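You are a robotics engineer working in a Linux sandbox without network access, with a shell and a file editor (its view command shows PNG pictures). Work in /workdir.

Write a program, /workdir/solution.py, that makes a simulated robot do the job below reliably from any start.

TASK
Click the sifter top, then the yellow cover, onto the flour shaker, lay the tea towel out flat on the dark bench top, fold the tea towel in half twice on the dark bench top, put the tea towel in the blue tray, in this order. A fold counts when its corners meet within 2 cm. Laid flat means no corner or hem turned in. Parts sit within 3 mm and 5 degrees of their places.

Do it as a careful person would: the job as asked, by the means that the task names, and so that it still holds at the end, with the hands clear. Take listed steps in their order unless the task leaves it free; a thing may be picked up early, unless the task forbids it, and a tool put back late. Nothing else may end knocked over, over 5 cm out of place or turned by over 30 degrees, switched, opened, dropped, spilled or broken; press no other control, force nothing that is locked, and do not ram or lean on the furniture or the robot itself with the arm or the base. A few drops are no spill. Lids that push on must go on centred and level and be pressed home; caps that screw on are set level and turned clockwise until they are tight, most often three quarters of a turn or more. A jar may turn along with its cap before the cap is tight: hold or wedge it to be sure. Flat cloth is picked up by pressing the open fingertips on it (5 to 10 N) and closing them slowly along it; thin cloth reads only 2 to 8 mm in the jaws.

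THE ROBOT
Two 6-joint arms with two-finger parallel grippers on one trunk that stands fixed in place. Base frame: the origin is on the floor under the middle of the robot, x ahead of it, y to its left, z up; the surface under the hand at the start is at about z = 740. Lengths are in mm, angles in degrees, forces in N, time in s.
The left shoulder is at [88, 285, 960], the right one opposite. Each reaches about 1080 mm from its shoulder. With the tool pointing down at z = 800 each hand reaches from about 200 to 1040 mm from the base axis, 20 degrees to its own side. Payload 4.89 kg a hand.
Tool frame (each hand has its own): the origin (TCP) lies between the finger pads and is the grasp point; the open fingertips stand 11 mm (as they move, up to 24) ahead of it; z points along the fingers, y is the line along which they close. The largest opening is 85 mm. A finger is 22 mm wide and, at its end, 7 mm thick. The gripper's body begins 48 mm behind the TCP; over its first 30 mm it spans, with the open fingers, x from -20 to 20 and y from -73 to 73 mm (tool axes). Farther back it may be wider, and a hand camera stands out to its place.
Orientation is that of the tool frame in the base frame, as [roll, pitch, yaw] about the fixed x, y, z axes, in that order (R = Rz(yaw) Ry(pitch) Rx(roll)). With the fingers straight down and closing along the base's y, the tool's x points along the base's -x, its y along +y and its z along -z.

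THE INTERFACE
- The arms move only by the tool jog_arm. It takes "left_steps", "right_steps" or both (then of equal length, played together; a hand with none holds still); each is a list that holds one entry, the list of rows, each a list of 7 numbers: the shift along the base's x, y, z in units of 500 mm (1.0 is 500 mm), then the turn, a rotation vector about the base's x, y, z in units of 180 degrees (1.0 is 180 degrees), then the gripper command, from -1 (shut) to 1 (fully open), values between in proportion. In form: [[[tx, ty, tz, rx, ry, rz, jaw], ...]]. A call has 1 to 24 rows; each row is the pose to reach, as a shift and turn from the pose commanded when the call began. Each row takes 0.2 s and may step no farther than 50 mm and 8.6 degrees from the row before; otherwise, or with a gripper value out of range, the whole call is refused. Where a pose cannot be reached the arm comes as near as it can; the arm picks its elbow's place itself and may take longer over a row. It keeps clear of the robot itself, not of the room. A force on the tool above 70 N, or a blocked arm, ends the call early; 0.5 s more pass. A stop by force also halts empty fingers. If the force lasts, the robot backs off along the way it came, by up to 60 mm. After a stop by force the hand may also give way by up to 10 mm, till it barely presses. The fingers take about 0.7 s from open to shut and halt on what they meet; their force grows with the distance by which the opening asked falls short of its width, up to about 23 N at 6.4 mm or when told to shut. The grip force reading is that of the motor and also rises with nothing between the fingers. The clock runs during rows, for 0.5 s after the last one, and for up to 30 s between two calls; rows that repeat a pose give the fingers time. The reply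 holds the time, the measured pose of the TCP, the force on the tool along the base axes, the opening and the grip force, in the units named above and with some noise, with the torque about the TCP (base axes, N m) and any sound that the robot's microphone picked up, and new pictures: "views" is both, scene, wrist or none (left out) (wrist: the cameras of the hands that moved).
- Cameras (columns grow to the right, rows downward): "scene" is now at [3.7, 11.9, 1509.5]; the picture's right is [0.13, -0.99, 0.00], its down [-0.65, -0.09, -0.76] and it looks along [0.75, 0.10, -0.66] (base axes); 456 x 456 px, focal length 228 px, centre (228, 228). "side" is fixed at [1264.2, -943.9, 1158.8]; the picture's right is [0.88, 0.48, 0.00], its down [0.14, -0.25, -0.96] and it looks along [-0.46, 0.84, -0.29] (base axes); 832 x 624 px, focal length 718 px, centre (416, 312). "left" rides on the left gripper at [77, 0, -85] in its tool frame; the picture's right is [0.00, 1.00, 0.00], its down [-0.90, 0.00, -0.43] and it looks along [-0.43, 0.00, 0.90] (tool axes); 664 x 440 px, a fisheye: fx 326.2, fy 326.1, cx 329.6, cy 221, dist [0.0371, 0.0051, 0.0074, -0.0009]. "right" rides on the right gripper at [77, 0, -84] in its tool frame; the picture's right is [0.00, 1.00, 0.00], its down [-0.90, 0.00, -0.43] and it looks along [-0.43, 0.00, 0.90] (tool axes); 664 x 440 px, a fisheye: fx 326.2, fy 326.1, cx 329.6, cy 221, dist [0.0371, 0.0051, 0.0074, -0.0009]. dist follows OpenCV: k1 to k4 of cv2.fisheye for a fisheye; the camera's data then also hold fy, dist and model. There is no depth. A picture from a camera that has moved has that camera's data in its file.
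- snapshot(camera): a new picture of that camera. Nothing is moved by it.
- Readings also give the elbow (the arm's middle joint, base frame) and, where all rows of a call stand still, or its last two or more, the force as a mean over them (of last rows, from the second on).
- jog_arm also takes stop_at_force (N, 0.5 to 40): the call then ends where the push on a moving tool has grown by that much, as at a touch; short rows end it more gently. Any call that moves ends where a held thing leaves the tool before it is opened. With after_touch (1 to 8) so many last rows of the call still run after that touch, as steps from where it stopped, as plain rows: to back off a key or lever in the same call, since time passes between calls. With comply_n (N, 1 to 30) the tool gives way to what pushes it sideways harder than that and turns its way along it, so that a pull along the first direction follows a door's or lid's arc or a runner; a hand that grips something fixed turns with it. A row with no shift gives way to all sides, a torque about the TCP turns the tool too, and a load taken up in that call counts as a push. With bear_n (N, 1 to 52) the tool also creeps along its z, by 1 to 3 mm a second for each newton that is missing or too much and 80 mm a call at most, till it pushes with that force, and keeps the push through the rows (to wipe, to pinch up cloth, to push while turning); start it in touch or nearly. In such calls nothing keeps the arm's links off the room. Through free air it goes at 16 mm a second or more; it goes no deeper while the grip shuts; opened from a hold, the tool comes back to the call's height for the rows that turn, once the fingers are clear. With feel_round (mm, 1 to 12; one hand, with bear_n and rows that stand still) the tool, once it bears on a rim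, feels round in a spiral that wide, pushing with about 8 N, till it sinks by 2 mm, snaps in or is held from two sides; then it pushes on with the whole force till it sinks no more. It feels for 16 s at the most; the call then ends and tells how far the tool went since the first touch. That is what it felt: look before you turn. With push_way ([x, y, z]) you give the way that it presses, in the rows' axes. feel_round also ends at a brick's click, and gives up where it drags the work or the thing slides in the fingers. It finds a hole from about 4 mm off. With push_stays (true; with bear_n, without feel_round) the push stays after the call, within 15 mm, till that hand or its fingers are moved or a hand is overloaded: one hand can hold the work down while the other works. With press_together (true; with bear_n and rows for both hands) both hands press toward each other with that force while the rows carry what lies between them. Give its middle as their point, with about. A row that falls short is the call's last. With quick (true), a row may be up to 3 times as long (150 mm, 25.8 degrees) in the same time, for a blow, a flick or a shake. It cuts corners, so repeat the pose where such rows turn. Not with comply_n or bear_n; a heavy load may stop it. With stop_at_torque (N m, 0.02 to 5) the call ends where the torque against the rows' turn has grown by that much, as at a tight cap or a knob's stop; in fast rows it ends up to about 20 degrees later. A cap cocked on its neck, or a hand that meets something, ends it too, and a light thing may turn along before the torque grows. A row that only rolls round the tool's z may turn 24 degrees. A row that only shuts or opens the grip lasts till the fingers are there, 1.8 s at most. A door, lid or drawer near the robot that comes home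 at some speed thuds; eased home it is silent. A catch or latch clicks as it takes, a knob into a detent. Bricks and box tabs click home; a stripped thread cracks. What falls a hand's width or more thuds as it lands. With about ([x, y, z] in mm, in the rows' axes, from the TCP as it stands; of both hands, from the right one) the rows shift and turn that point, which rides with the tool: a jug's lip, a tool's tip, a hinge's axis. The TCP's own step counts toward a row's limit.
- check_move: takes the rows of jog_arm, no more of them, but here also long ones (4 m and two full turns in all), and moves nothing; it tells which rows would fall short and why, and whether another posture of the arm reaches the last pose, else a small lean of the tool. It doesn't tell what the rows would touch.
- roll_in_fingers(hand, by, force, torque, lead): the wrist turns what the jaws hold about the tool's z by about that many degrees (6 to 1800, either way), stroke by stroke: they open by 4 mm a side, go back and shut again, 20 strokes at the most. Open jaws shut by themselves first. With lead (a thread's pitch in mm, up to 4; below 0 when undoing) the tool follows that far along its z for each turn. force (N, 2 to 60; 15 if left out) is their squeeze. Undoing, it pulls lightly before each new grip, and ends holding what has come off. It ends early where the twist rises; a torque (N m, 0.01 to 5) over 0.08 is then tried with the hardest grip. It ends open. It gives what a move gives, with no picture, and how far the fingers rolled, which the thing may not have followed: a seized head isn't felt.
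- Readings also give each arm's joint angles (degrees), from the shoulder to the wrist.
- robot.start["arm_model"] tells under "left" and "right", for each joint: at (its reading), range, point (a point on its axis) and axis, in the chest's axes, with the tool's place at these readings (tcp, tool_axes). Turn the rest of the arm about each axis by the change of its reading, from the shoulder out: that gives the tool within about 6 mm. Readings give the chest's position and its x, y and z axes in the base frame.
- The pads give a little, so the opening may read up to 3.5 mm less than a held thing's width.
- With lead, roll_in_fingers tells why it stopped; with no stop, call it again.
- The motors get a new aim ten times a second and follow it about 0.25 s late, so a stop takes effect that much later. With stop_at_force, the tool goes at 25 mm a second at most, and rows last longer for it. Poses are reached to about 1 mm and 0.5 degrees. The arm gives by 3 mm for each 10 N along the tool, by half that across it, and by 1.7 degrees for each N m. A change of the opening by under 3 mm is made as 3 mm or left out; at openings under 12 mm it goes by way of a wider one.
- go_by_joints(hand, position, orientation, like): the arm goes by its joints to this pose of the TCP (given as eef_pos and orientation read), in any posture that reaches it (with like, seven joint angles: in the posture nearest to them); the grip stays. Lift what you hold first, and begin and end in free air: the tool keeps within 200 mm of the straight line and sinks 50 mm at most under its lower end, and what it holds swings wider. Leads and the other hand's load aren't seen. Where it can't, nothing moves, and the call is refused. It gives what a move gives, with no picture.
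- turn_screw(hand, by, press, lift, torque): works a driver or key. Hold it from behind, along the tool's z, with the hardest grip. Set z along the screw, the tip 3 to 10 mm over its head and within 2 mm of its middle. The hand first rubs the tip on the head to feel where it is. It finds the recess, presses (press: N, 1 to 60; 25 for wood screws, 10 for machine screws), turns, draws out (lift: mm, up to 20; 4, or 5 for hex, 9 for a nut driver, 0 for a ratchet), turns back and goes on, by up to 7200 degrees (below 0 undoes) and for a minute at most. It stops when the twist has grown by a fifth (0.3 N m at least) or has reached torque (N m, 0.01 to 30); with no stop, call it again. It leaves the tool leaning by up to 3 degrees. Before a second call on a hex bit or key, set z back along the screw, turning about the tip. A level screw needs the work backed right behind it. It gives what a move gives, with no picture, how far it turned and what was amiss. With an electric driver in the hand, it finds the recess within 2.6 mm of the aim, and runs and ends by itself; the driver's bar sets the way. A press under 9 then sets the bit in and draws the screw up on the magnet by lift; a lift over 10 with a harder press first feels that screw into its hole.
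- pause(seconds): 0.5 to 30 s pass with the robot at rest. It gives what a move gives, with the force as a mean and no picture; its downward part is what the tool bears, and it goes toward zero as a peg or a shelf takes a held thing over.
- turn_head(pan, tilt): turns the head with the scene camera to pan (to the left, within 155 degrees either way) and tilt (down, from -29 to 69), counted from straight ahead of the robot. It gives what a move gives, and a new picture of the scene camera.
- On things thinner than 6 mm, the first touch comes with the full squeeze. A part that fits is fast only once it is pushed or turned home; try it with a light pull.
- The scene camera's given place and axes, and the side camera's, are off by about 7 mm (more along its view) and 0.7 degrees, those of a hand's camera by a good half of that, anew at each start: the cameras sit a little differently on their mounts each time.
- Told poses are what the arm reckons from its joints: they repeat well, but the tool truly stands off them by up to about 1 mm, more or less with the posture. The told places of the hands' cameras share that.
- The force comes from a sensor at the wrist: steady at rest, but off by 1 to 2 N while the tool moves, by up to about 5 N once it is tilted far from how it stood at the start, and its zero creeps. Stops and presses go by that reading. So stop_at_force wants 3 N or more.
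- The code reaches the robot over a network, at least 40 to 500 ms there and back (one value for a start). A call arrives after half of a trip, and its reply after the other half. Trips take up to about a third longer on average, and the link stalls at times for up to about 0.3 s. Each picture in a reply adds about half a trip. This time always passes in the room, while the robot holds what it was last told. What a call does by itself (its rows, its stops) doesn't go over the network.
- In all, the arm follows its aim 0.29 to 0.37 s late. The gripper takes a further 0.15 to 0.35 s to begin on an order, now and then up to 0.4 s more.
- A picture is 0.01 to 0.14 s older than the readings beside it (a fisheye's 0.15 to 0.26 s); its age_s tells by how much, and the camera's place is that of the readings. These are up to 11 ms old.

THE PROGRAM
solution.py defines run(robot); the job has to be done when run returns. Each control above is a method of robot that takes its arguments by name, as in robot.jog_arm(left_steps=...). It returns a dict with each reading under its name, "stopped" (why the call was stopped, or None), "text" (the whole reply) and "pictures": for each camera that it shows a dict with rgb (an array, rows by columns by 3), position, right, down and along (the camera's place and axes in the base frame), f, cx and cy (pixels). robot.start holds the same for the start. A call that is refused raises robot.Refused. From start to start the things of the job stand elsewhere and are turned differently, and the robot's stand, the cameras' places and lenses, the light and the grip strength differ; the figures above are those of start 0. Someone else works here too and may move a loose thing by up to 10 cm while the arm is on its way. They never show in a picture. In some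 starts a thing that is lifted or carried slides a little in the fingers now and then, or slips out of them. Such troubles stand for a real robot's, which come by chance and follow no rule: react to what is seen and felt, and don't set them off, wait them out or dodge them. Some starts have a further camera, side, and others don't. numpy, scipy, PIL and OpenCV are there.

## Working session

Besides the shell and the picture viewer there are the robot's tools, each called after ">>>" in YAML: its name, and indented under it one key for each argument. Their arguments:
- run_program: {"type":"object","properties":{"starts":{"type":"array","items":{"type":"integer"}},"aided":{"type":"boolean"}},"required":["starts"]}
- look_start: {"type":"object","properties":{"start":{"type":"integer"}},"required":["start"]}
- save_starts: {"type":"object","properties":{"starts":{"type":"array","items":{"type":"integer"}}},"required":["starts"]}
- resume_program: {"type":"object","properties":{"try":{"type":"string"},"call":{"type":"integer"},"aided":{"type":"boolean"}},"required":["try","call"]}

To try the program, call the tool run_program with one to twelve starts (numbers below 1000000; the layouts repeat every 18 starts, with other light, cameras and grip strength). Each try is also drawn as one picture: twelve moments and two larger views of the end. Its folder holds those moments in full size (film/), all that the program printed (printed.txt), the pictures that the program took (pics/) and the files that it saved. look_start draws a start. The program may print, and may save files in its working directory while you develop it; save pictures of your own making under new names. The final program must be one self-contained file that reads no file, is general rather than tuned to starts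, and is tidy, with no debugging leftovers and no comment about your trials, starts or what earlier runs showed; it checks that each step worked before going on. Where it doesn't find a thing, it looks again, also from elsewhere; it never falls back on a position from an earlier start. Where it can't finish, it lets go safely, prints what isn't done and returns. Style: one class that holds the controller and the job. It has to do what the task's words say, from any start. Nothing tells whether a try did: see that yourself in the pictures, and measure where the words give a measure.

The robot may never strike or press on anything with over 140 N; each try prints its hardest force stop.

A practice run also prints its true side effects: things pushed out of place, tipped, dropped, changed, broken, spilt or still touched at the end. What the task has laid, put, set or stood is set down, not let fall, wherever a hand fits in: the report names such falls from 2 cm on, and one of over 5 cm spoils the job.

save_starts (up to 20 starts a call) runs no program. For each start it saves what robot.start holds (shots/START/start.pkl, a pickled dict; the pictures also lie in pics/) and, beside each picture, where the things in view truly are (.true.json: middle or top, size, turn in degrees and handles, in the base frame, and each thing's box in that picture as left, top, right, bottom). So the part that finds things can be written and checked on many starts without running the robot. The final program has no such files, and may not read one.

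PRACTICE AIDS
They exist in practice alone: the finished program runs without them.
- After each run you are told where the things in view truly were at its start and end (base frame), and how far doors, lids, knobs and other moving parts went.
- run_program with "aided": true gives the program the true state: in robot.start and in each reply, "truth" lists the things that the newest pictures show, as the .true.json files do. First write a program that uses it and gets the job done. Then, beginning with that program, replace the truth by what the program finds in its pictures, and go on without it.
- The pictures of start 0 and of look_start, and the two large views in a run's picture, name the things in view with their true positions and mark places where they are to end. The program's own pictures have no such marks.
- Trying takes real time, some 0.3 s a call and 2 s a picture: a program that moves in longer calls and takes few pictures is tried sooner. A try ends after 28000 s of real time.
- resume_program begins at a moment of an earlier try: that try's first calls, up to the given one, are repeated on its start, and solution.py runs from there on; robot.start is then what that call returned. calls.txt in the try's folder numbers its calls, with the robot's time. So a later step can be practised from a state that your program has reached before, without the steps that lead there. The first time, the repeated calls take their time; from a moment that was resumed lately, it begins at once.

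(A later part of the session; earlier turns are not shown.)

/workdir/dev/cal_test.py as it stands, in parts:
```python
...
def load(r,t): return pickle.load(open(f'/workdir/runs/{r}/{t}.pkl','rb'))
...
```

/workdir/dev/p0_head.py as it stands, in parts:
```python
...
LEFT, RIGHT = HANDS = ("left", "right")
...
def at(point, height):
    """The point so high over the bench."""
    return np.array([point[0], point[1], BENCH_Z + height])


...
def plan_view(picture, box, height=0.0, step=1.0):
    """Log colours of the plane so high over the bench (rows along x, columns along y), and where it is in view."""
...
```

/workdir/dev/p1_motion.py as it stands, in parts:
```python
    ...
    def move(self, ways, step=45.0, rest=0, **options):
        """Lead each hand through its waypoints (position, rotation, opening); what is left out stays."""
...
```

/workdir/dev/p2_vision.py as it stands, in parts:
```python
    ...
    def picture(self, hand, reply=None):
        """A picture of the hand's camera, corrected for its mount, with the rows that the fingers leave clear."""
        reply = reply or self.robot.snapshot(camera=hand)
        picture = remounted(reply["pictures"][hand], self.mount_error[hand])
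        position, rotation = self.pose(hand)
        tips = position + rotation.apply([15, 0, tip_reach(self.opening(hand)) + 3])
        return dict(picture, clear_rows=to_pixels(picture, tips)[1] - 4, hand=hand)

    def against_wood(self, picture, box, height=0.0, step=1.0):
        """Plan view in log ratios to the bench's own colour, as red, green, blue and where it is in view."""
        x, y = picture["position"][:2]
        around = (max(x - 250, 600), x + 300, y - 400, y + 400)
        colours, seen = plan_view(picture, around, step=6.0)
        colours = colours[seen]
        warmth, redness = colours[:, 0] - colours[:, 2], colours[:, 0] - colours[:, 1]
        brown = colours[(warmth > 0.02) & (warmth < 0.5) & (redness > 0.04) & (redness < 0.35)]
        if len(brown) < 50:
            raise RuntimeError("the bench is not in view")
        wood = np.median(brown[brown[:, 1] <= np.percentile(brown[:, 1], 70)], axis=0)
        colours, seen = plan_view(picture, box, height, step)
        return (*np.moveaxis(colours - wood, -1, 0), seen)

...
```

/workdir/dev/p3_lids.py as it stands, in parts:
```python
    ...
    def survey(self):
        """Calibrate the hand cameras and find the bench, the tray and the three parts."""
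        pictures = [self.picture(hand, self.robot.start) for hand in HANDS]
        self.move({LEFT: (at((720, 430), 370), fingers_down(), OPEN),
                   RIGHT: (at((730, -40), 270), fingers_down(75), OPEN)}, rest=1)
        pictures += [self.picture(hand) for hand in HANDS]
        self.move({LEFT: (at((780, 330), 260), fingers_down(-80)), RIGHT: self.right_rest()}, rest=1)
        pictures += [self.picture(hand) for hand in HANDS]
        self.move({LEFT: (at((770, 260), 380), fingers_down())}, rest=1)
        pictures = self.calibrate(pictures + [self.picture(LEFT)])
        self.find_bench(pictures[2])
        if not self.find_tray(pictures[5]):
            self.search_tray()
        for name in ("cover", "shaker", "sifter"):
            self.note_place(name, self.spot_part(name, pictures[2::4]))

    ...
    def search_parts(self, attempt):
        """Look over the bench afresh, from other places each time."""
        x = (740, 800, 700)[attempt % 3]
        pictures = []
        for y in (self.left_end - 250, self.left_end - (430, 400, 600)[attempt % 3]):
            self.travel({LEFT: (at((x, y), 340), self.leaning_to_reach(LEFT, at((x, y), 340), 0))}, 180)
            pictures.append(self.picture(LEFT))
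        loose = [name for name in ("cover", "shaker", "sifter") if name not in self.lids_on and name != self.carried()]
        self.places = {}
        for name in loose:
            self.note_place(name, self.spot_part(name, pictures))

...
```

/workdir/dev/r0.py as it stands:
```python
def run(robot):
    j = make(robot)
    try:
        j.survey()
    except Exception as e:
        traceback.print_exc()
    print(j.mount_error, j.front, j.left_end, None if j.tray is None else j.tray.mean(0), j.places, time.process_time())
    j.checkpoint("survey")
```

>>> run_program:
  starts: [0,1,2,3,4,5,6,7,8]
  aided: true

```text
start 0: the program ran to its end; ended at 9 s after 8 calls; force stops 0; side effects: none; picture: runs/009_start0/film.png
truly, at the start (base frame, mm): flour shaker middle [653.0, 537.0, 784.0], turned -114.0 degrees; sifter top middle [682.0, 343.0, 751.0], turned 150.0 degrees; shaker cover middle [765.0, 599.0, 747.0], turned 11.0 degrees; tea towel middle [860.0, 106.0, 760.0], its own corners [[804.0, 229.0, 741.0], [800.0, 120.0, 741.0], [970.0, 1.0, 741.0], [823.0, 46.0, 773.0]], 20% lying open; dark bench top top [885.0, 100.0, 740.0], turned -90.0 degrees; linen tray top [780.0, -245.0, 744.0], turned -90.0 degrees; blue tray middle [780.0, -245.0, 755.0], turned -90.0 degrees
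truly, at the end (base frame, mm): flour shaker middle [653.0, 537.0, 784.0], turned -114.0 degrees; sifter top middle [682.0, 343.0, 751.0], turned 150.0 degrees; shaker cover middle [765.0, 599.0, 747.0], turned 11.0 degrees; tea towel middle [860.0, 106.0, 760.0], its own corners [[804.0, 229.0, 741.0], [800.0, 120.0, 741.0], [970.0, 1.0, 741.0], [823.0, 46.0, 773.0]], 20% lying open; dark bench top top [885.0, 100.0, 740.0], turned -90.0 degrees; linen tray top [780.0, -245.0, 744.0], turned -90.0 degrees; blue tray middle [780.0, -245.0, 755.0], turned -90.0 degrees
{'left': array([  1.8,   2.1,   4.3, -11.9,   0.2,   8.4]), 'right': array([-0.9, -2.1, -5.5,  6.7, -3. , -8.2])} 577.5 697.5 [ 781.5 -248.4] {'cover': array([767.5, 597.6, 740. ]), 'shaker': array([877.5, -80.4, 740. ]), 'sifter': array([685.5, 341.6, 740. ])} 3.863204858
CHECKPOINT survey call 8 t=9 real 27

start 1: the program ran to its end; ended at 9 s after 8 calls; force stops 0; side effects: none; picture: runs/009_start1/film.png
truly, at the start (base frame, mm): flour shaker middle [832.0, 403.0, 784.0], turned 114.0 degrees; sifter top middle [701.0, 624.0, 751.0], turned -149.0 degrees; shaker cover middle [743.0, 432.0, 747.0], turned -81.0 degrees; tea towel middle [831.0, 166.0, 761.0], its own corners [[798.0, 280.0, 741.0], [765.0, 195.0, 741.0], [935.0, 70.0, 741.0], [820.0, 113.0, 773.0]], 19% lying open; dark bench top top [885.0, 100.0, 740.0], turned -90.0 degrees; linen tray top [780.0, -245.0, 744.0], turned -90.0 degrees; blue tray middle [780.0, -245.0, 755.0], turned -90.0 degrees
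truly, at the end (base frame, mm): flour shaker middle [832.0, 403.0, 784.0], turned 114.0 degrees; sifter top middle [701.0, 624.0, 751.0], turned -149.0 degrees; shaker cover middle [743.0, 432.0, 747.0], turned -81.0 degrees; tea towel middle [831.0, 166.0, 761.0], its own corners [[798.0, 280.0, 741.0], [765.0, 195.0, 741.0], [935.0, 70.0, 741.0], [820.0, 113.0, 773.0]], 19% lying open; dark bench top top [885.0, 100.0, 740.0], turned -90.0 degrees; linen tray top [780.0, -245.0, 744.0], turned -90.0 degrees; blue tray middle [780.0, -245.0, 755.0], turned -90.0 degrees
{'left': array([-0.9, -4.4, -0.6, -4.5,  8.7, -7.4]), 'right': array([-1.4,  3.4, -0.9,  2.7, -0.5,  1.9])} 575.5 698.5 [ 779.5 -245.4] {'shaker': array([831.5, 401.6, 740. ]), 'sifter': array([881.5, 185.6, 740. ])} 3.731509357
CHECKPOINT survey call 8 t=9 real 21

start 2: the program ran to its end; ended at 13 s after 8 calls; force stops 0; side effects: none; picture: runs/009_start2/film.png
truly, at the start (base frame, mm): flour shaker middle [834.0, 428.0, 784.0], turned 172.0 degrees; sifter top middle [637.0, 635.0, 751.0], turned 76.0 degrees; shaker cover middle [740.0, 408.0, 747.0], turned -52.0 degrees; tea towel middle [920.0, 249.0, 762.0], its own corners [[906.0, 372.0, 743.0], [867.0, 278.0, 741.0], [1002.0, 139.0, 741.0], [894.0, 172.0, 769.0]], 17% lying open; dark bench top top [885.0, 200.0, 740.0], turned -90.0 degrees; linen tray top [780.0, -145.0, 744.0], turned -90.0 degrees; blue tray middle [780.0, -145.0, 755.0], turned -90.0 degrees
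truly, at the end (base frame, mm): flour shaker middle [834.0, 428.0, 784.0], turned 172.0 degrees; sifter top middle [637.0, 635.0, 751.0], turned 76.0 degrees; shaker cover middle [740.0, 408.0, 747.0], turned -52.0 degrees; tea towel middle [920.0, 249.0, 762.0], its own corners [[906.0, 372.0, 743.0], [867.0, 278.0, 741.0], [1002.0, 139.0, 741.0], [894.0, 172.0, 769.0]], 17% lying open; dark bench top top [885.0, 200.0, 740.0], turned -90.0 degrees; linen tray top [780.0, -145.0, 744.0], turned -90.0 degrees; blue tray middle [780.0, -145.0, 755.0], turned -90.0 degrees
{'left': array([ 1.7,  6.2, -4.2,  1. , -2. , -3.8]), 'right': array([ 1.8,  0.7,  8.2,  7.8, -0.5,  1.5])} 576.5 796.5 [ 777.5 -147.2] {'shaker': array([830.5, 424.8, 740. ]), 'sifter': array([636.5, 632.8, 740. ])} 3.771732222
CHECKPOINT survey call 8 t=12 real 29

start 3: the program ran to its end; ended at 10 s after 8 calls; force stops 0; side effects: none; picture: runs/009_start3/film.png
truly, at the start (base frame, mm): flour shaker middle [643.0, 507.0, 784.0], turned -159.0 degrees; sifter top middle [865.0, 368.0, 751.0], turned -104.0 degrees; shaker cover middle [733.0, 479.0, 747.0], turned 155.0 degrees; tea towel middle [923.0, 84.0, 762.0], its own corners [[899.0, 213.0, 743.0], [865.0, 108.0, 741.0], [1016.0, -30.0, 744.0], [959.0, 55.0, 755.0]], 19% lying open; dark bench top top [885.0, 100.0, 740.0], turned -90.0 degrees; linen tray top [780.0, -245.0, 744.0], turned -90.0 degrees; blue tray middle [780.0, -245.0, 755.0], turned -90.0 degrees
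truly, at the end (base frame, mm): flour shaker middle [643.0, 507.0, 784.0], turned -159.0 degrees; sifter top middle [865.0, 368.0, 751.0], turned -104.0 degrees; shaker cover middle [733.0, 479.0, 747.0], turned 155.0 degrees; tea towel middle [923.0, 84.0, 762.0], its own corners [[899.0, 213.0, 743.0], [865.0, 108.0, 741.0], [1016.0, -30.0, 744.0], [959.0, 55.0, 755.0]], 19% lying open; dark bench top top [885.0, 100.0, 740.0], turned -90.0 degrees; linen tray top [780.0, -245.0, 744.0], turned -90.0 degrees; blue tray middle [780.0, -245.0, 755.0], turned -90.0 degrees
{'left': array([ 3.2,  1.1, -5.8,  5.9, -1.1,  0.8]), 'right': array([ 2.6,  1.2, -6.9, -0.1, -4.8,  6.1])} 575.5 697.5 [ 779.5 -244.9] {'shaker': array([ 881.5, -241.9,  740. ]), 'sifter': array([861.5, 368.1, 740. ])} 4.210900335
CHECKPOINT survey call 8 t=9 real 26

start 4: the program ran to its end; ended at 11 s after 8 calls; force stops 0; side effects: none; picture: runs/009_start4/film.png
truly, at the start (base frame, mm): flour shaker middle [917.0, 555.0, 784.0], turned 132.0 degrees; sifter top middle [867.0, 379.0, 751.0], turned 164.0 degrees; shaker cover middle [649.0, 433.0, 747.0], turned -78.0 degrees; tea towel middle [885.0, 186.0, 762.0], its own corners [[887.0, 308.0, 741.0], [835.0, 232.0, 741.0], [954.0, 75.0, 741.0], [844.0, 107.0, 768.0]], 17% lying open; dark bench top top [885.0, 150.0, 740.0], turned -90.0 degrees; linen tray top [780.0, -195.0, 744.0], turned -90.0 degrees; blue tray middle [780.0, -195.0, 755.0], turned -90.0 degrees
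truly, at the end (base frame, mm): flour shaker middle [917.0, 555.0, 784.0], turned 132.0 degrees; sifter top middle [867.0, 379.0, 751.0], turned 164.0 degrees; shaker cover middle [649.0, 433.0, 747.0], turned -78.0 degrees; tea towel middle [885.0, 186.0, 762.0], its own corners [[887.0, 308.0, 741.0], [835.0, 232.0, 741.0], [954.0, 75.0, 741.0], [844.0, 107.0, 768.0]], 17% lying open; dark bench top top [885.0, 150.0, 740.0], turned -90.0 degrees; linen tray top [780.0, -195.0, 744.0], turned -90.0 degrees; blue tray middle [780.0, -195.0, 755.0], turned -90.0 degrees
Traceback (most recent call last):
  File "solution.py", line 607, in run
    j.survey()
    ~~~~~~~~^^
  File "solution.py", line 434, in survey
    pictures = self.calibrate(pictures + [self.picture(LEFT)])
  File "solution.py", line 332, in calibrate
    links = [(a, b, *self.grain_matches(a, b)) for a, b in itertools.combinations(pictures, 2)]
                     ~~~~~~~~~~~~~~~~~~^^^^^^
  File "solution.py", line 312, in grain_matches
    red, green, blue, seen = self.against_wood(picture, box)
                             ~~~~~~~~~~~~~~~~~^^^^^^^^^^^^^^
  File "solution.py", line 296, in against_wood
    colours, seen = plan_view(picture, around, step=6.0)
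                    ~~~~~~~~~^^^^^^^^^^^^^^^^^^^^^^^^^^^
  File "solution.py", line 106, in plan_view
    colours = cv2.remap(np.log(picture["rgb"].astype(np.float32) + 5), u, v, cv2.INTER_LINEAR)
cv2.error: OpenCV(4.12.0) /io/opencv/modules/imgproc/src/imgwarp.cpp:1703: error: (-215:Assertion failed) !_map1.empty() in function 'remap'

{'left': array([0., 0., 0., 0., 0., 0.]), 'right': array([0., 0., 0., 0., 0., 0.])} None None None {} 0.678952708
CHECKPOINT survey call 8 t=11 real 24

start 5: the program ran to its end; ended at 9 s after 8 calls; force stops 0; side effects: none; picture: runs/009_start5/film.png
truly, at the start (base frame, mm): flour shaker middle [767.0, 394.0, 784.0], turned -124.0 degrees; sifter top middle [719.0, 564.0, 751.0], turned -1.0 degrees; shaker cover middle [632.0, 406.0, 747.0], turned -40.0 degrees; tea towel middle [910.0, 91.0, 760.0], its own corners [[813.0, 184.0, 741.0], [838.0, 86.0, 741.0], [1047.0, 33.0, 741.0], [901.0, 28.0, 750.0]], 20% lying open; dark bench top top [885.0, 100.0, 740.0], turned -90.0 degrees; linen tray top [780.0, -245.0, 744.0], turned -90.0 degrees; blue tray middle [780.0, -245.0, 755.0], turned -90.0 degrees
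truly, at the end (base frame, mm): flour shaker middle [767.0, 394.0, 784.0], turned -124.0 degrees; sifter top middle [719.0, 564.0, 751.0], turned -1.0 degrees; shaker cover middle [632.0, 406.0, 747.0], turned -40.0 degrees; tea towel middle [910.0, 91.0, 760.0], its own corners [[813.0, 184.0, 741.0], [838.0, 86.0, 741.0], [1047.0, 33.0, 741.0], [901.0, 28.0, 750.0]], 20% lying open; dark bench top top [885.0, 100.0, 740.0], turned -90.0 degrees; linen tray top [780.0, -245.0, 744.0], turned -90.0 degrees; blue tray middle [780.0, -245.0, 755.0], turned -90.0 degrees
{'left': array([-0.5,  0.9, -3.1,  4.5,  0.6, -7. ]), 'right': array([ -0.4,   1.1,  -0.2,  11.2,   4.7, -11.4])} 576.5 699.5 [ 780.5 -245.4] {'shaker': array([ 884.5, -242.4,  740. ]), 'sifter': array([720.5, 563.6, 740. ])} 4.004835175
CHECKPOINT survey call 8 t=9 real 27

start 6: the program ran to its end; ended at 13 s after 8 calls; force stops 0; side effects: none; picture: runs/009_start6/film.png
truly, at the start (base frame, mm): flour shaker middle [741.0, 393.0, 784.0], turned 171.0 degrees; sifter top middle [726.0, 623.0, 751.0], turned -108.0 degrees; shaker cover middle [849.0, 520.0, 747.0], turned 50.0 degrees; tea towel middle [906.0, 264.0, 761.0], its own corners [[845.0, 386.0, 741.0], [844.0, 278.0, 741.0], [1022.0, 196.0, 741.0], [878.0, 199.0, 760.0]], 19% lying open; dark bench top top [885.0, 200.0, 740.0], turned -90.0 degrees; linen tray top [780.0, -145.0, 744.0], turned -90.0 degrees
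truly, at the end (base frame, mm): flour shaker middle [741.0, 393.0, 784.0], turned 171.0 degrees; sifter top middle [726.0, 623.0, 751.0], turned -108.0 degrees; shaker cover middle [849.0, 520.0, 747.0], turned 50.0 degrees; tea towel middle [906.0, 264.0, 761.0], its own corners [[845.0, 386.0, 741.0], [844.0, 278.0, 741.0], [1022.0, 196.0, 741.0], [878.0, 199.0, 760.0]], 19% lying open; dark bench top top [885.0, 200.0, 740.0], turned -90.0 degrees; linen tray top [780.0, -145.0, 744.0], turned -90.0 degrees; blue tray middle [780.0, -145.0, 755.0], turned -90.0 degrees
{'left': array([-2.3, -0.6, -5.1, -1.1,  1.1,  2.5]), 'right': array([  0.1,   3. , -10. ,  -1.8,  -9.6,   1.6])} 574.5 798.5 [ 777.5 -145.9] {'cover': array([852.5, 516.1, 740. ]), 'shaker': array([742.5, 396.1, 740. ]), 'sifter': array([724.5, 622.1, 740. ])} 3.243333192
CHECKPOINT survey call 8 t=12 real 24

start 7: the program ran to its end; ended at 12 s after 8 calls; force stops 0; side effects: none; picture: runs/009_start7/film.png
truly, at the start (base frame, mm): flour shaker middle [920.0, 410.0, 784.0], turned 164.0 degrees; sifter top middle [774.0, 506.0, 751.0], turned 6.0 degrees; shaker cover middle [672.0, 404.0, 747.0], turned -39.0 degrees; tea towel middle [890.0, 154.0, 762.0], its own corners [[881.0, 279.0, 743.0], [835.0, 191.0, 741.0], [973.0, 38.0, 759.0], [909.0, 105.0, 749.0]], 20% lying open; dark bench top top [885.0, 100.0, 740.0], turned -90.0 degrees; linen tray top [780.0, -245.0, 744.0], turned -90.0 degrees
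truly, at the end (base frame, mm): flour shaker middle [920.0, 410.0, 784.0], turned 164.0 degrees; sifter top middle [774.0, 506.0, 751.0], turned 6.0 degrees; shaker cover middle [672.0, 404.0, 747.0], turned -39.0 degrees; tea towel middle [890.0, 154.0, 762.0], its own corners [[881.0, 279.0, 743.0], [835.0, 191.0, 741.0], [973.0, 38.0, 759.0], [909.0, 105.0, 749.0]], 20% lying open; dark bench top top [885.0, 100.0, 740.0], turned -90.0 degrees; linen tray top [780.0, -245.0, 744.0], turned -90.0 degrees; blue tray middle [780.0, -245.0, 755.0], turned -90.0 degrees
{'left': array([-1. ,  7. ,  2. , -8.9,  2.4, -0.5]), 'right': array([ 5.9,  4.2, -2.1, -2.2,  6.6, -3.7])} 574.5 699.5 [ 778.5 -244.3] {'shaker': array([910.5, 410.7, 740. ]), 'sifter': array([772.5, 506.7, 740. ])} 3.398576222
CHECKPOINT survey call 8 t=12 real 24

start 8: the program ran to its end; ended at 10 s after 8 calls; force stops 0; side effects: none; picture: runs/009_start8/film.png
truly, at the start (base frame, mm): flour shaker middle [740.0, 505.0, 784.0], turned -53.0 degrees; sifter top middle [847.0, 653.0, 751.0], turned -52.0 degrees; shaker cover middle [726.0, 636.0, 747.0], turned -70.0 degrees; tea towel middle [880.0, 198.0, 762.0], its own corners [[869.0, 319.0, 741.0], [824.0, 225.0, 741.0], [948.0, 86.0, 741.0], [873.0, 159.0, 779.0]], 19% lying open; dark bench top top [885.0, 200.0, 740.0], turned -90.0 degrees; linen tray top [780.0, -145.0, 744.0], turned -90.0 degrees; blue tray middle [780.0, -145.0, 755.0], turned -90.0 degrees
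truly, at the end (base frame, mm): flour shaker middle [740.0, 505.0, 784.0], turned -53.0 degrees; sifter top middle [847.0, 653.0, 751.0], turned -52.0 degrees; shaker cover middle [726.0, 636.0, 747.0], turned -70.0 degrees; tea towel middle [880.0, 198.0, 762.0], its own corners [[869.0, 319.0, 741.0], [824.0, 225.0, 741.0], [948.0, 86.0, 741.0], [873.0, 159.0, 779.0]], 19% lying open; dark bench top top [885.0, 200.0, 740.0], turned -90.0 degrees; linen tray top [780.0, -145.0, 744.0], turned -90.0 degrees; blue tray middle [780.0, -145.0, 755.0], turned -90.0 degrees
Traceback (most recent call last):
  File "solution.py", line 607, in run
    j.survey()
    ~~~~~~~~^^
  File "solution.py", line 434, in survey
    pictures = self.calibrate(pictures + [self.picture(LEFT)])
  File "solution.py", line 332, in calibrate
    links = [(a, b, *self.grain_matches(a, b)) for a, b in itertools.combinations(pictures, 2)]
                     ~~~~~~~~~~~~~~~~~~^^^^^^
  File "solution.py", line 312, in grain_matches
    red, green, blue, seen = self.against_wood(picture, box)
                             ~~~~~~~~~~~~~~~~~^^^^^^^^^^^^^^
  File "solution.py", line 296, in against_wood
    colours, seen = plan_view(picture, around, step=6.0)
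                    ~~~~~~~~~^^^^^^^^^^^^^^^^^^^^^^^^^^^
  File "solution.py", line 106, in plan_view
    colours = cv2.remap(np.log(picture["rgb"].astype(np.float32) + 5), u, v, cv2.INTER_LINEAR)
cv2.error: OpenCV(4.12.0) /io/opencv/modules/imgproc/src/imgwarp.cpp:1703: error: (-215:Assertion failed) !_map1.empty() in function 'remap'

{'left': array([0., 0., 0., 0., 0., 0.]), 'right': array([0., 0., 0., 0., 0., 0.])} None None None {} 0.579154706
CHECKPOINT survey call 8 t=10 real 23
```

```bash
cd /workdir/dev && python3 - <<'EOF'
import re
s=open('p2_vision.py').read()
s=s.replace('''        x, y = picture["position"][:2]
        around = (max(x - 250, 600), x + 300, y - 400, y + 400)
        colours, seen = plan_view(picture, around, step=6.0)''','''        colours, seen = plan_view(picture, (600, 1100, -380, 680), step=6.0)''')
open('p2_vision.py','w').write(s)
s=open('p3_lids.py').read()
s=s.replace('''        pictures = [self.picture(hand, self.robot.start) for hand in HANDS]
        self.move({LEFT: (at((720, 430), 370)''','''        pictures = []
        self.move({LEFT: (at((720, 430), 370)''')
s=s.replace("pictures[2])","pictures[0])").replace("pictures[5]","pictures[3]").replace("pictures[2::4]","pictures[0::4]")
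open('p3_lids.py','w').write(s)
EOF
./mk.sh p0_head.py p1_motion.py p2_vision.py p3_lids.py devwrap.py r0.py; ls ../runs/009_start0 ../runs/009_start0/pics; cat ../runs/009_start2/log.txt
```

```text
ok
../runs/009_start0:
000_l_survey.pkl
000_r_survey.pkl
002_l_survey.pkl
003_r_survey.pkl
005_l_survey.pkl
006_r_survey.pkl
008_l_survey.pkl
calls.txt
cp_survey.pkl
film
film.png
log.txt
pics
printed.txt
solution.py

../runs/009_start0/pics:
000_left.json
000_left.png
000_right.json
000_right.png
000_scene.json
000_scene.png
000_side.json
000_side.png
002_left.json
002_left.png
003_right.json
003_right.png
006_left.json
006_left.png
007_right.json
007_right.png
009_left.json
009_left.png
1 t=3.1 survey {} | l [719.5, 430.2, 1110.1] F[0.0, 0.6, -0.4] w85.2 g0.1 | r [730.4, -40.0, 1009.9] F[-0.4, 0.4, 0.1] w85.2 g0.0 
2 snapshot {'camera': 'left'} survey>picture>picture
3 snapshot {'camera': 'right'} survey>picture>picture
4 t=7.7 survey {} | l [780.1, 330.1, 999.6] F[0.1, 0.1, -0.3] w85.2 g0.1 | r [744.2, -260.0, 1089.9] F[-0.4, 0.7, 0.2] w85.2 g0.1 
5 snapshot {'camera': 'left'} survey>picture>picture
6 snapshot {'camera': 'right'} survey>picture>picture
7 t=12.4 survey {} | l [769.8, 260.4, 1120.5] F[0.2, -0.1, -0.5] w85.2 g0.0 
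8 snapshot {'camera': 'left'} survey>picture>picture
```

>>> run_program:
  starts: [9,10,11,12,13,14,15,16,17]
  aided: true

```text
start 9: the program ran to its end; ended at 11 s after 8 calls; force stops 0; side effects: none; picture: runs/010_start9/film.png
truly, at the start (base frame, mm): flour shaker middle [853.0, 474.0, 784.0], turned 178.0 degrees; sifter top middle [680.0, 530.0, 751.0], turned -69.0 degrees; shaker cover middle [701.0, 247.0, 747.0], turned 78.0 degrees; tea towel middle [860.0, 67.0, 761.0], its own corners [[828.0, 194.0, 741.0], [804.0, 98.0, 741.0], [955.0, -36.0, 754.0], [839.0, 29.0, 776.0]], 18% lying open; linen tray top [780.0, -245.0, 744.0], turned -90.0 degrees; blue tray middle [780.0, -245.0, 755.0], turned -90.0 degrees
truly, at the end (base frame, mm): flour shaker middle [853.0, 474.0, 784.0], turned 178.0 degrees; sifter top middle [680.0, 530.0, 751.0], turned -69.0 degrees; shaker cover middle [701.0, 247.0, 747.0], turned 78.0 degrees; tea towel middle [860.0, 67.0, 761.0], its own corners [[828.0, 194.0, 741.0], [804.0, 98.0, 741.0], [955.0, -36.0, 754.0], [839.0, 29.0, 776.0]], 18% lying open; dark bench top top [885.0, 100.0, 740.0], turned -90.0 degrees; linen tray top [780.0, -245.0, 744.0], turned -90.0 degrees; blue tray middle [780.0, -245.0, 755.0], turned -90.0 degrees
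{'left': array([-2.5,  1.5,  1. ,  2.6, -0.7, -3.1]), 'right': array([ 2.3, -0.7,  0.1,  0.8,  4.7,  3.2])} 576.5 696.5 [ 779.5 -245.9] {'cover': array([702.5, 244.1, 740. ]), 'shaker': array([850.5, 470.1, 740. ]), 'sifter': array([680.5, 526.1, 740. ])} 1.94624619
CHECKPOINT survey call 8 t=11 real 30

start 10: the program ran to its end; ended at 14 s after 8 calls; force stops 0; side effects: none; picture: runs/010_start10/film.png
truly, at the start (base frame, mm): flour shaker middle [792.0, 510.0, 784.0], turned 47.0 degrees; sifter top middle [760.0, 381.0, 751.0], turned 56.0 degrees; shaker cover middle [764.0, 614.0, 747.0], turned 111.0 degrees; tea towel middle [884.0, 168.0, 760.0], its own corners [[858.0, 278.0, 741.0], [831.0, 192.0, 741.0], [988.0, 59.0, 741.0], [870.0, 111.0, 766.0]], 18% lying open; dark bench top top [885.0, 100.0, 740.0], turned -90.0 degrees; linen tray top [780.0, -245.0, 744.0], turned -90.0 degrees; blue tray middle [780.0, -245.0, 755.0], turned -90.0 degrees
truly, at the end (base frame, mm): flour shaker middle [792.0, 510.0, 784.0], turned 47.0 degrees; sifter top middle [760.0, 381.0, 751.0], turned 56.0 degrees; shaker cover middle [764.0, 614.0, 747.0], turned 111.0 degrees; tea towel middle [884.0, 168.0, 760.0], its own corners [[858.0, 278.0, 741.0], [831.0, 192.0, 741.0], [988.0, 59.0, 741.0], [870.0, 111.0, 766.0]], 18% lying open; dark bench top top [885.0, 100.0, 740.0], turned -90.0 degrees; linen tray top [780.0, -245.0, 744.0], turned -90.0 degrees; blue tray middle [780.0, -245.0, 755.0], turned -90.0 degrees
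{'left': array([ 1.1,  1. , -2.1, -3.2, -6. ,  6.9]), 'right': array([ 0.4,  1.1, -1.6, -3. ,  0.6, -0.1])} 574.5 696.5 [ 778.5 -244.7] {'cover': array([760.5, 611.3, 740. ]), 'shaker': array([788.5, 511.3, 740. ]), 'sifter': array([756.5, 381.3, 740. ])} 2.10653036
CHECKPOINT survey call 8 t=13 real 28

start 11: the program ran to its end; ended at 10 s after 8 calls; force stops 0; side effects: none; picture: runs/010_start11/film.png
truly, at the start (base frame, mm): flour shaker middle [860.0, 530.0, 784.0], turned 53.0 degrees; sifter top middle [685.0, 526.0, 751.0], turned -173.0 degrees; shaker cover middle [678.0, 420.0, 747.0], turned 94.0 degrees; tea towel middle [888.0, 132.0, 760.0], its own corners [[820.0, 231.0, 741.0], [828.0, 141.0, 741.0], [1026.0, 92.0, 741.0], [907.0, 60.0, 770.0]], 19% lying open; dark bench top top [885.0, 150.0, 740.0], turned -90.0 degrees; linen tray top [780.0, -195.0, 744.0], turned -90.0 degrees
truly, at the end (base frame, mm): flour shaker middle [860.0, 530.0, 784.0], turned 53.0 degrees; sifter top middle [685.0, 526.0, 751.0], turned -173.0 degrees; shaker cover middle [678.0, 420.0, 747.0], turned 94.0 degrees; tea towel middle [888.0, 132.0, 760.0], its own corners [[820.0, 231.0, 741.0], [828.0, 141.0, 741.0], [1026.0, 92.0, 741.0], [907.0, 60.0, 770.0]], 19% lying open; dark bench top top [885.0, 150.0, 740.0], turned -90.0 degrees; linen tray top [780.0, -195.0, 744.0], turned -90.0 degrees; blue tray middle [780.0, -195.0, 755.0], turned -90.0 degrees
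{'left': array([ 2.7,  3.7, -8.1, -2.5,  1.7, -1.2]), 'right': array([ -3.7,   3.2,  -1.1,   1.9, -16.4,   3.3])} 575.5 749.5 [ 779.5 -194.3] {'shaker': array([853.5, 529.7, 740. ]), 'sifter': array([687.5, 525.7, 740. ])} 1.996676611
CHECKPOINT survey call 8 t=10 real 29

start 12: the program ran to its end; ended at 10 s after 8 calls; force stops 0; side effects: none; picture: runs/010_start12/film.png
truly, at the start (base frame, mm): flour shaker middle [890.0, 379.0, 784.0], turned 152.0 degrees; sifter top middle [827.0, 525.0, 751.0], turned -109.0 degrees; shaker cover middle [693.0, 364.0, 747.0], turned 146.0 degrees; tea towel middle [825.0, 143.0, 760.0], its own corners [[795.0, 251.0, 741.0], [774.0, 160.0, 741.0], [936.0, 31.0, 742.0], [824.0, 58.0, 754.0]], 17% lying open; dark bench top top [885.0, 100.0, 740.0], turned -90.0 degrees; linen tray top [780.0, -245.0, 744.0], turned -90.0 degrees; blue tray middle [780.0, -245.0, 755.0], turned -90.0 degrees
truly, at the end (base frame, mm): flour shaker middle [890.0, 379.0, 784.0], turned 152.0 degrees; sifter top middle [827.0, 525.0, 751.0], turned -109.0 degrees; shaker cover middle [693.0, 364.0, 747.0], turned 146.0 degrees; tea towel middle [825.0, 143.0, 760.0], its own corners [[795.0, 251.0, 741.0], [774.0, 160.0, 741.0], [936.0, 31.0, 742.0], [824.0, 58.0, 754.0]], 17% lying open; dark bench top top [885.0, 100.0, 740.0], turned -90.0 degrees; linen tray top [780.0, -245.0, 744.0], turned -90.0 degrees; blue tray middle [780.0, -245.0, 755.0], turned -90.0 degrees
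{'left': array([  3.2,  -0.7,   1.3,   8.3,  -4.1, -12.2]), 'right': array([ 1.2, -0.3,  2.3,  3.7,  8.6, -3.2])} 576.5 697.5 [ 777.5 -245.5] {'shaker': array([888.5, 377.5, 740. ]), 'sifter': array([826.5, 523.5, 740. ])} 1.978543726
CHECKPOINT survey call 8 t=10 real 28

start 13: the program ran to its end; ended at 11 s after 8 calls; force stops 0; side effects: none; picture: runs/010_start13/film.png
truly, at the start (base frame, mm): flour shaker middle [899.0, 462.0, 784.0], turned 29.0 degrees; sifter top middle [710.0, 516.0, 751.0], turned -3.0 degrees; shaker cover middle [823.0, 612.0, 747.0], turned -24.0 degrees; tea towel middle [829.0, 247.0, 761.0], its own corners [[829.0, 364.0, 741.0], [812.0, 261.0, 741.0], [906.0, 131.0, 741.0], [835.0, 216.0, 780.0]], 18% lying open; dark bench top top [885.0, 150.0, 740.0], turned -90.0 degrees; linen tray top [780.0, -195.0, 744.0], turned -90.0 degrees; blue tray middle [780.0, -195.0, 755.0], turned -90.0 degrees
truly, at the end (base frame, mm): flour shaker middle [899.0, 462.0, 784.0], turned 29.0 degrees; sifter top middle [710.0, 516.0, 751.0], turned -3.0 degrees; shaker cover middle [823.0, 612.0, 747.0], turned -24.0 degrees; tea towel middle [829.0, 247.0, 761.0], its own corners [[829.0, 364.0, 741.0], [812.0, 261.0, 741.0], [906.0, 131.0, 741.0], [835.0, 216.0, 780.0]], 18% lying open; dark bench top top [885.0, 150.0, 740.0], turned -90.0 degrees; linen tray top [780.0, -195.0, 744.0], turned -90.0 degrees; blue tray middle [780.0, -195.0, 755.0], turned -90.0 degrees
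{'left': array([-4.7,  4. ,  0.9,  4.8, -1.9,  4.1]), 'right': array([ 1.8, -1.1, 10.3, -3.1, -5.9, -7.4])} 576.5 748.5 [ 778.5 -195.1] {'cover': array([822.5, 610.9, 740. ]), 'shaker': array([898.5, 460.9, 740. ]), 'sifter': array([716.5, 514.9, 740. ])} 2.004138141
CHECKPOINT survey call 8 t=11 real 30

start 14: the program ran to its end; ended at 12 s after 8 calls; force stops 0; side effects: none; picture: runs/010_start14/film.png
truly, at the start (base frame, mm): flour shaker middle [816.0, 633.0, 784.0], turned -54.0 degrees; sifter top middle [694.0, 700.0, 751.0], turned 110.0 degrees; shaker cover middle [801.0, 513.0, 747.0], turned -11.0 degrees; tea towel middle [893.0, 191.0, 765.0], its own corners [[886.0, 304.0, 741.0], [838.0, 213.0, 741.0], [978.0, 76.0, 751.0], [871.0, 98.0, 748.0]], 18% lying open; dark bench top top [885.0, 200.0, 740.0], turned -90.0 degrees; linen tray top [780.0, -145.0, 744.0], turned -90.0 degrees; blue tray middle [780.0, -145.0, 755.0], turned -90.0 degrees
truly, at the end (base frame, mm): flour shaker middle [816.0, 633.0, 784.0], turned -54.0 degrees; sifter top middle [694.0, 700.0, 751.0], turned 110.0 degrees; shaker cover middle [801.0, 513.0, 747.0], turned -11.0 degrees; tea towel middle [893.0, 191.0, 765.0], its own corners [[886.0, 304.0, 741.0], [838.0, 213.0, 741.0], [978.0, 76.0, 751.0], [871.0, 98.0, 748.0]], 18% lying open; dark bench top top [885.0, 200.0, 740.0], turned -90.0 degrees; linen tray top [780.0, -145.0, 744.0], turned -90.0 degrees; blue tray middle [780.0, -145.0, 755.0], turned -90.0 degrees
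{'left': array([-0.4,  0.2, -4.1,  6.9,  1.9, -4.7]), 'right': array([ 0.6,  0.3, -4.6, -0.2, -6.4, -3.7])} 576.5 796.5 [ 775.5 -148. ] {'cover': array([810.5, 506. , 740. ]), 'shaker': array([814.5, 632. , 740. ]), 'sifter': array([ 952.5, -266. ,  740. ])} 2.161068195
CHECKPOINT survey call 8 t=11 real 27

start 15: the program ran to its end; ended at 14 s after 8 calls; force stops 0; side effects: none; picture: runs/010_start15/film.png
truly, at the start (base frame, mm): flour shaker middle [708.0, 327.0, 784.0], turned -50.0 degrees; sifter top middle [735.0, 459.0, 751.0], turned 171.0 degrees; shaker cover middle [735.0, 608.0, 747.0], turned -6.0 degrees; tea towel middle [830.0, 204.0, 761.0], its own corners [[818.0, 326.0, 741.0], [769.0, 244.0, 741.0], [903.0, 84.0, 754.0], [823.0, 116.0, 776.0]], 19% lying open; dark bench top top [885.0, 200.0, 740.0], turned -90.0 degrees; linen tray top [780.0, -145.0, 744.0], turned -90.0 degrees; blue tray middle [780.0, -145.0, 755.0], turned -90.0 degrees
truly, at the end (base frame, mm): flour shaker middle [708.0, 327.0, 784.0], turned -50.0 degrees; sifter top middle [735.0, 459.0, 751.0], turned 171.0 degrees; shaker cover middle [735.0, 608.0, 747.0], turned -6.0 degrees; tea towel middle [830.0, 204.0, 761.0], its own corners [[818.0, 326.0, 741.0], [769.0, 244.0, 741.0], [903.0, 84.0, 754.0], [823.0, 116.0, 776.0]], 19% lying open; dark bench top top [885.0, 200.0, 740.0], turned -90.0 degrees; linen tray top [780.0, -145.0, 744.0], turned -90.0 degrees; blue tray middle [780.0, -145.0, 755.0], turned -90.0 degrees
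{'left': array([-2.6,  1.8, -9.4,  6. , -3.9, -6.1]), 'right': array([ 2.1,  2.7, -4.5, -2.8,  2.6,  0.7])} 577.5 798.5 [ 777.5 -145.3] {'shaker': array([875.5,  -1.3, 740. ]), 'sifter': array([735.5, 460.7, 740. ])} 1.866604474
CHECKPOINT survey call 8 t=13 real 32

start 16: the program ran to its end; ended at 10 s after 8 calls; force stops 0; side effects: none; picture: runs/010_start16/film.png
truly, at the start (base frame, mm): flour shaker middle [841.0, 579.0, 784.0], turned 4.0 degrees; sifter top middle [724.0, 586.0, 751.0], turned 26.0 degrees; shaker cover middle [747.0, 430.0, 747.0], turned -114.0 degrees; tea towel middle [852.0, 237.0, 762.0], its own corners [[812.0, 355.0, 741.0], [788.0, 270.0, 741.0], [962.0, 138.0, 741.0], [823.0, 190.0, 777.0]], 19% lying open; linen tray top [780.0, -145.0, 744.0], turned -90.0 degrees; blue tray middle [780.0, -145.0, 755.0], turned -90.0 degrees
truly, at the end (base frame, mm): flour shaker middle [841.0, 579.0, 784.0], turned 4.0 degrees; sifter top middle [724.0, 586.0, 751.0], turned 26.0 degrees; shaker cover middle [747.0, 430.0, 747.0], turned -114.0 degrees; tea towel middle [852.0, 237.0, 762.0], its own corners [[812.0, 355.0, 741.0], [788.0, 270.0, 741.0], [962.0, 138.0, 741.0], [823.0, 190.0, 777.0]], 19% lying open; dark bench top top [885.0, 200.0, 740.0], turned -90.0 degrees; linen tray top [780.0, -145.0, 744.0], turned -90.0 degrees; blue tray middle [780.0, -145.0, 755.0], turned -90.0 degrees
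{'left': array([ 2.7,  4.2,  0.3,  2.9, -1. ,  0.1]), 'right': array([-1.2,  6.1,  3. , -0.6, -6.3,  0.6])} 575.5 798.5 [ 779.5 -144.6] {'shaker': array([ 877.5, -168.6,  740. ]), 'sifter': array([721.5, 585.4, 740. ])} 1.980444037
CHECKPOINT survey call 8 t=10 real 29

start 17: the program ran to its end; ended at 10 s after 8 calls; force stops 0; side effects: none; picture: runs/010_start17/film.png
truly, at the start (base frame, mm): flour shaker middle [752.0, 362.0, 784.0], turned -174.0 degrees; sifter top middle [653.0, 409.0, 751.0], turned 110.0 degrees; shaker cover middle [672.0, 506.0, 747.0], turned -134.0 degrees; tea towel middle [859.0, 151.0, 762.0], its own corners [[792.0, 249.0, 741.0], [802.0, 155.0, 741.0], [988.0, 105.0, 741.0], [855.0, 83.0, 762.0]], 18% lying open; dark bench top top [885.0, 100.0, 740.0], turned -90.0 degrees; linen tray top [780.0, -245.0, 744.0], turned -90.0 degrees; blue tray middle [780.0, -245.0, 755.0], turned -90.0 degrees
truly, at the end (base frame, mm): flour shaker middle [752.0, 362.0, 784.0], turned -174.0 degrees; sifter top middle [653.0, 409.0, 751.0], turned 110.0 degrees; shaker cover middle [672.0, 506.0, 747.0], turned -134.0 degrees; tea towel middle [859.0, 151.0, 762.0], its own corners [[792.0, 249.0, 741.0], [802.0, 155.0, 741.0], [988.0, 105.0, 741.0], [855.0, 83.0, 762.0]], 18% lying open; dark bench top top [885.0, 100.0, 740.0], turned -90.0 degrees; linen tray top [780.0, -245.0, 744.0], turned -90.0 degrees; blue tray middle [780.0, -245.0, 755.0], turned -90.0 degrees
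{'left': array([-2.1,  1.4, 10.1, -3.2,  2.1,  2.8]), 'right': array([ 3.3, -0.3,  0.4, -6.6,  1.6,  1.1])} 576.5 699.5 [ 780.5 -245. ] {'shaker': array([756.5, 367. , 740. ]), 'sifter': array([662.5, 409. , 740. ])} 2.057833766
CHECKPOINT survey call 8 t=10 real 24
```

```bash
cd /workdir && python3 - <<'EOF'
import glob,pickle,cv2,numpy as np,sys
sys.path.insert(0,'.')
ims=[]
for s in (0,1,2,3,5,7,11,14,15):
    d=glob.glob(f'runs/0[01][90]_start{s}')[-1]
    fs=sorted(glob.glob(d+'/*_l_survey.pkl'))[-3:]
    for f in (fs[0],):
        ims.append(pickle.load(open(f,'rb'))['pic']['rgb'][:300,:,::-1])
rows=[np.hstack(ims[i:i+3]) for i in range(0,9,3)]
cv2.imwrite('tmp/a.png',np.vstack(rows))
EOF
```

```text
(no output)
```

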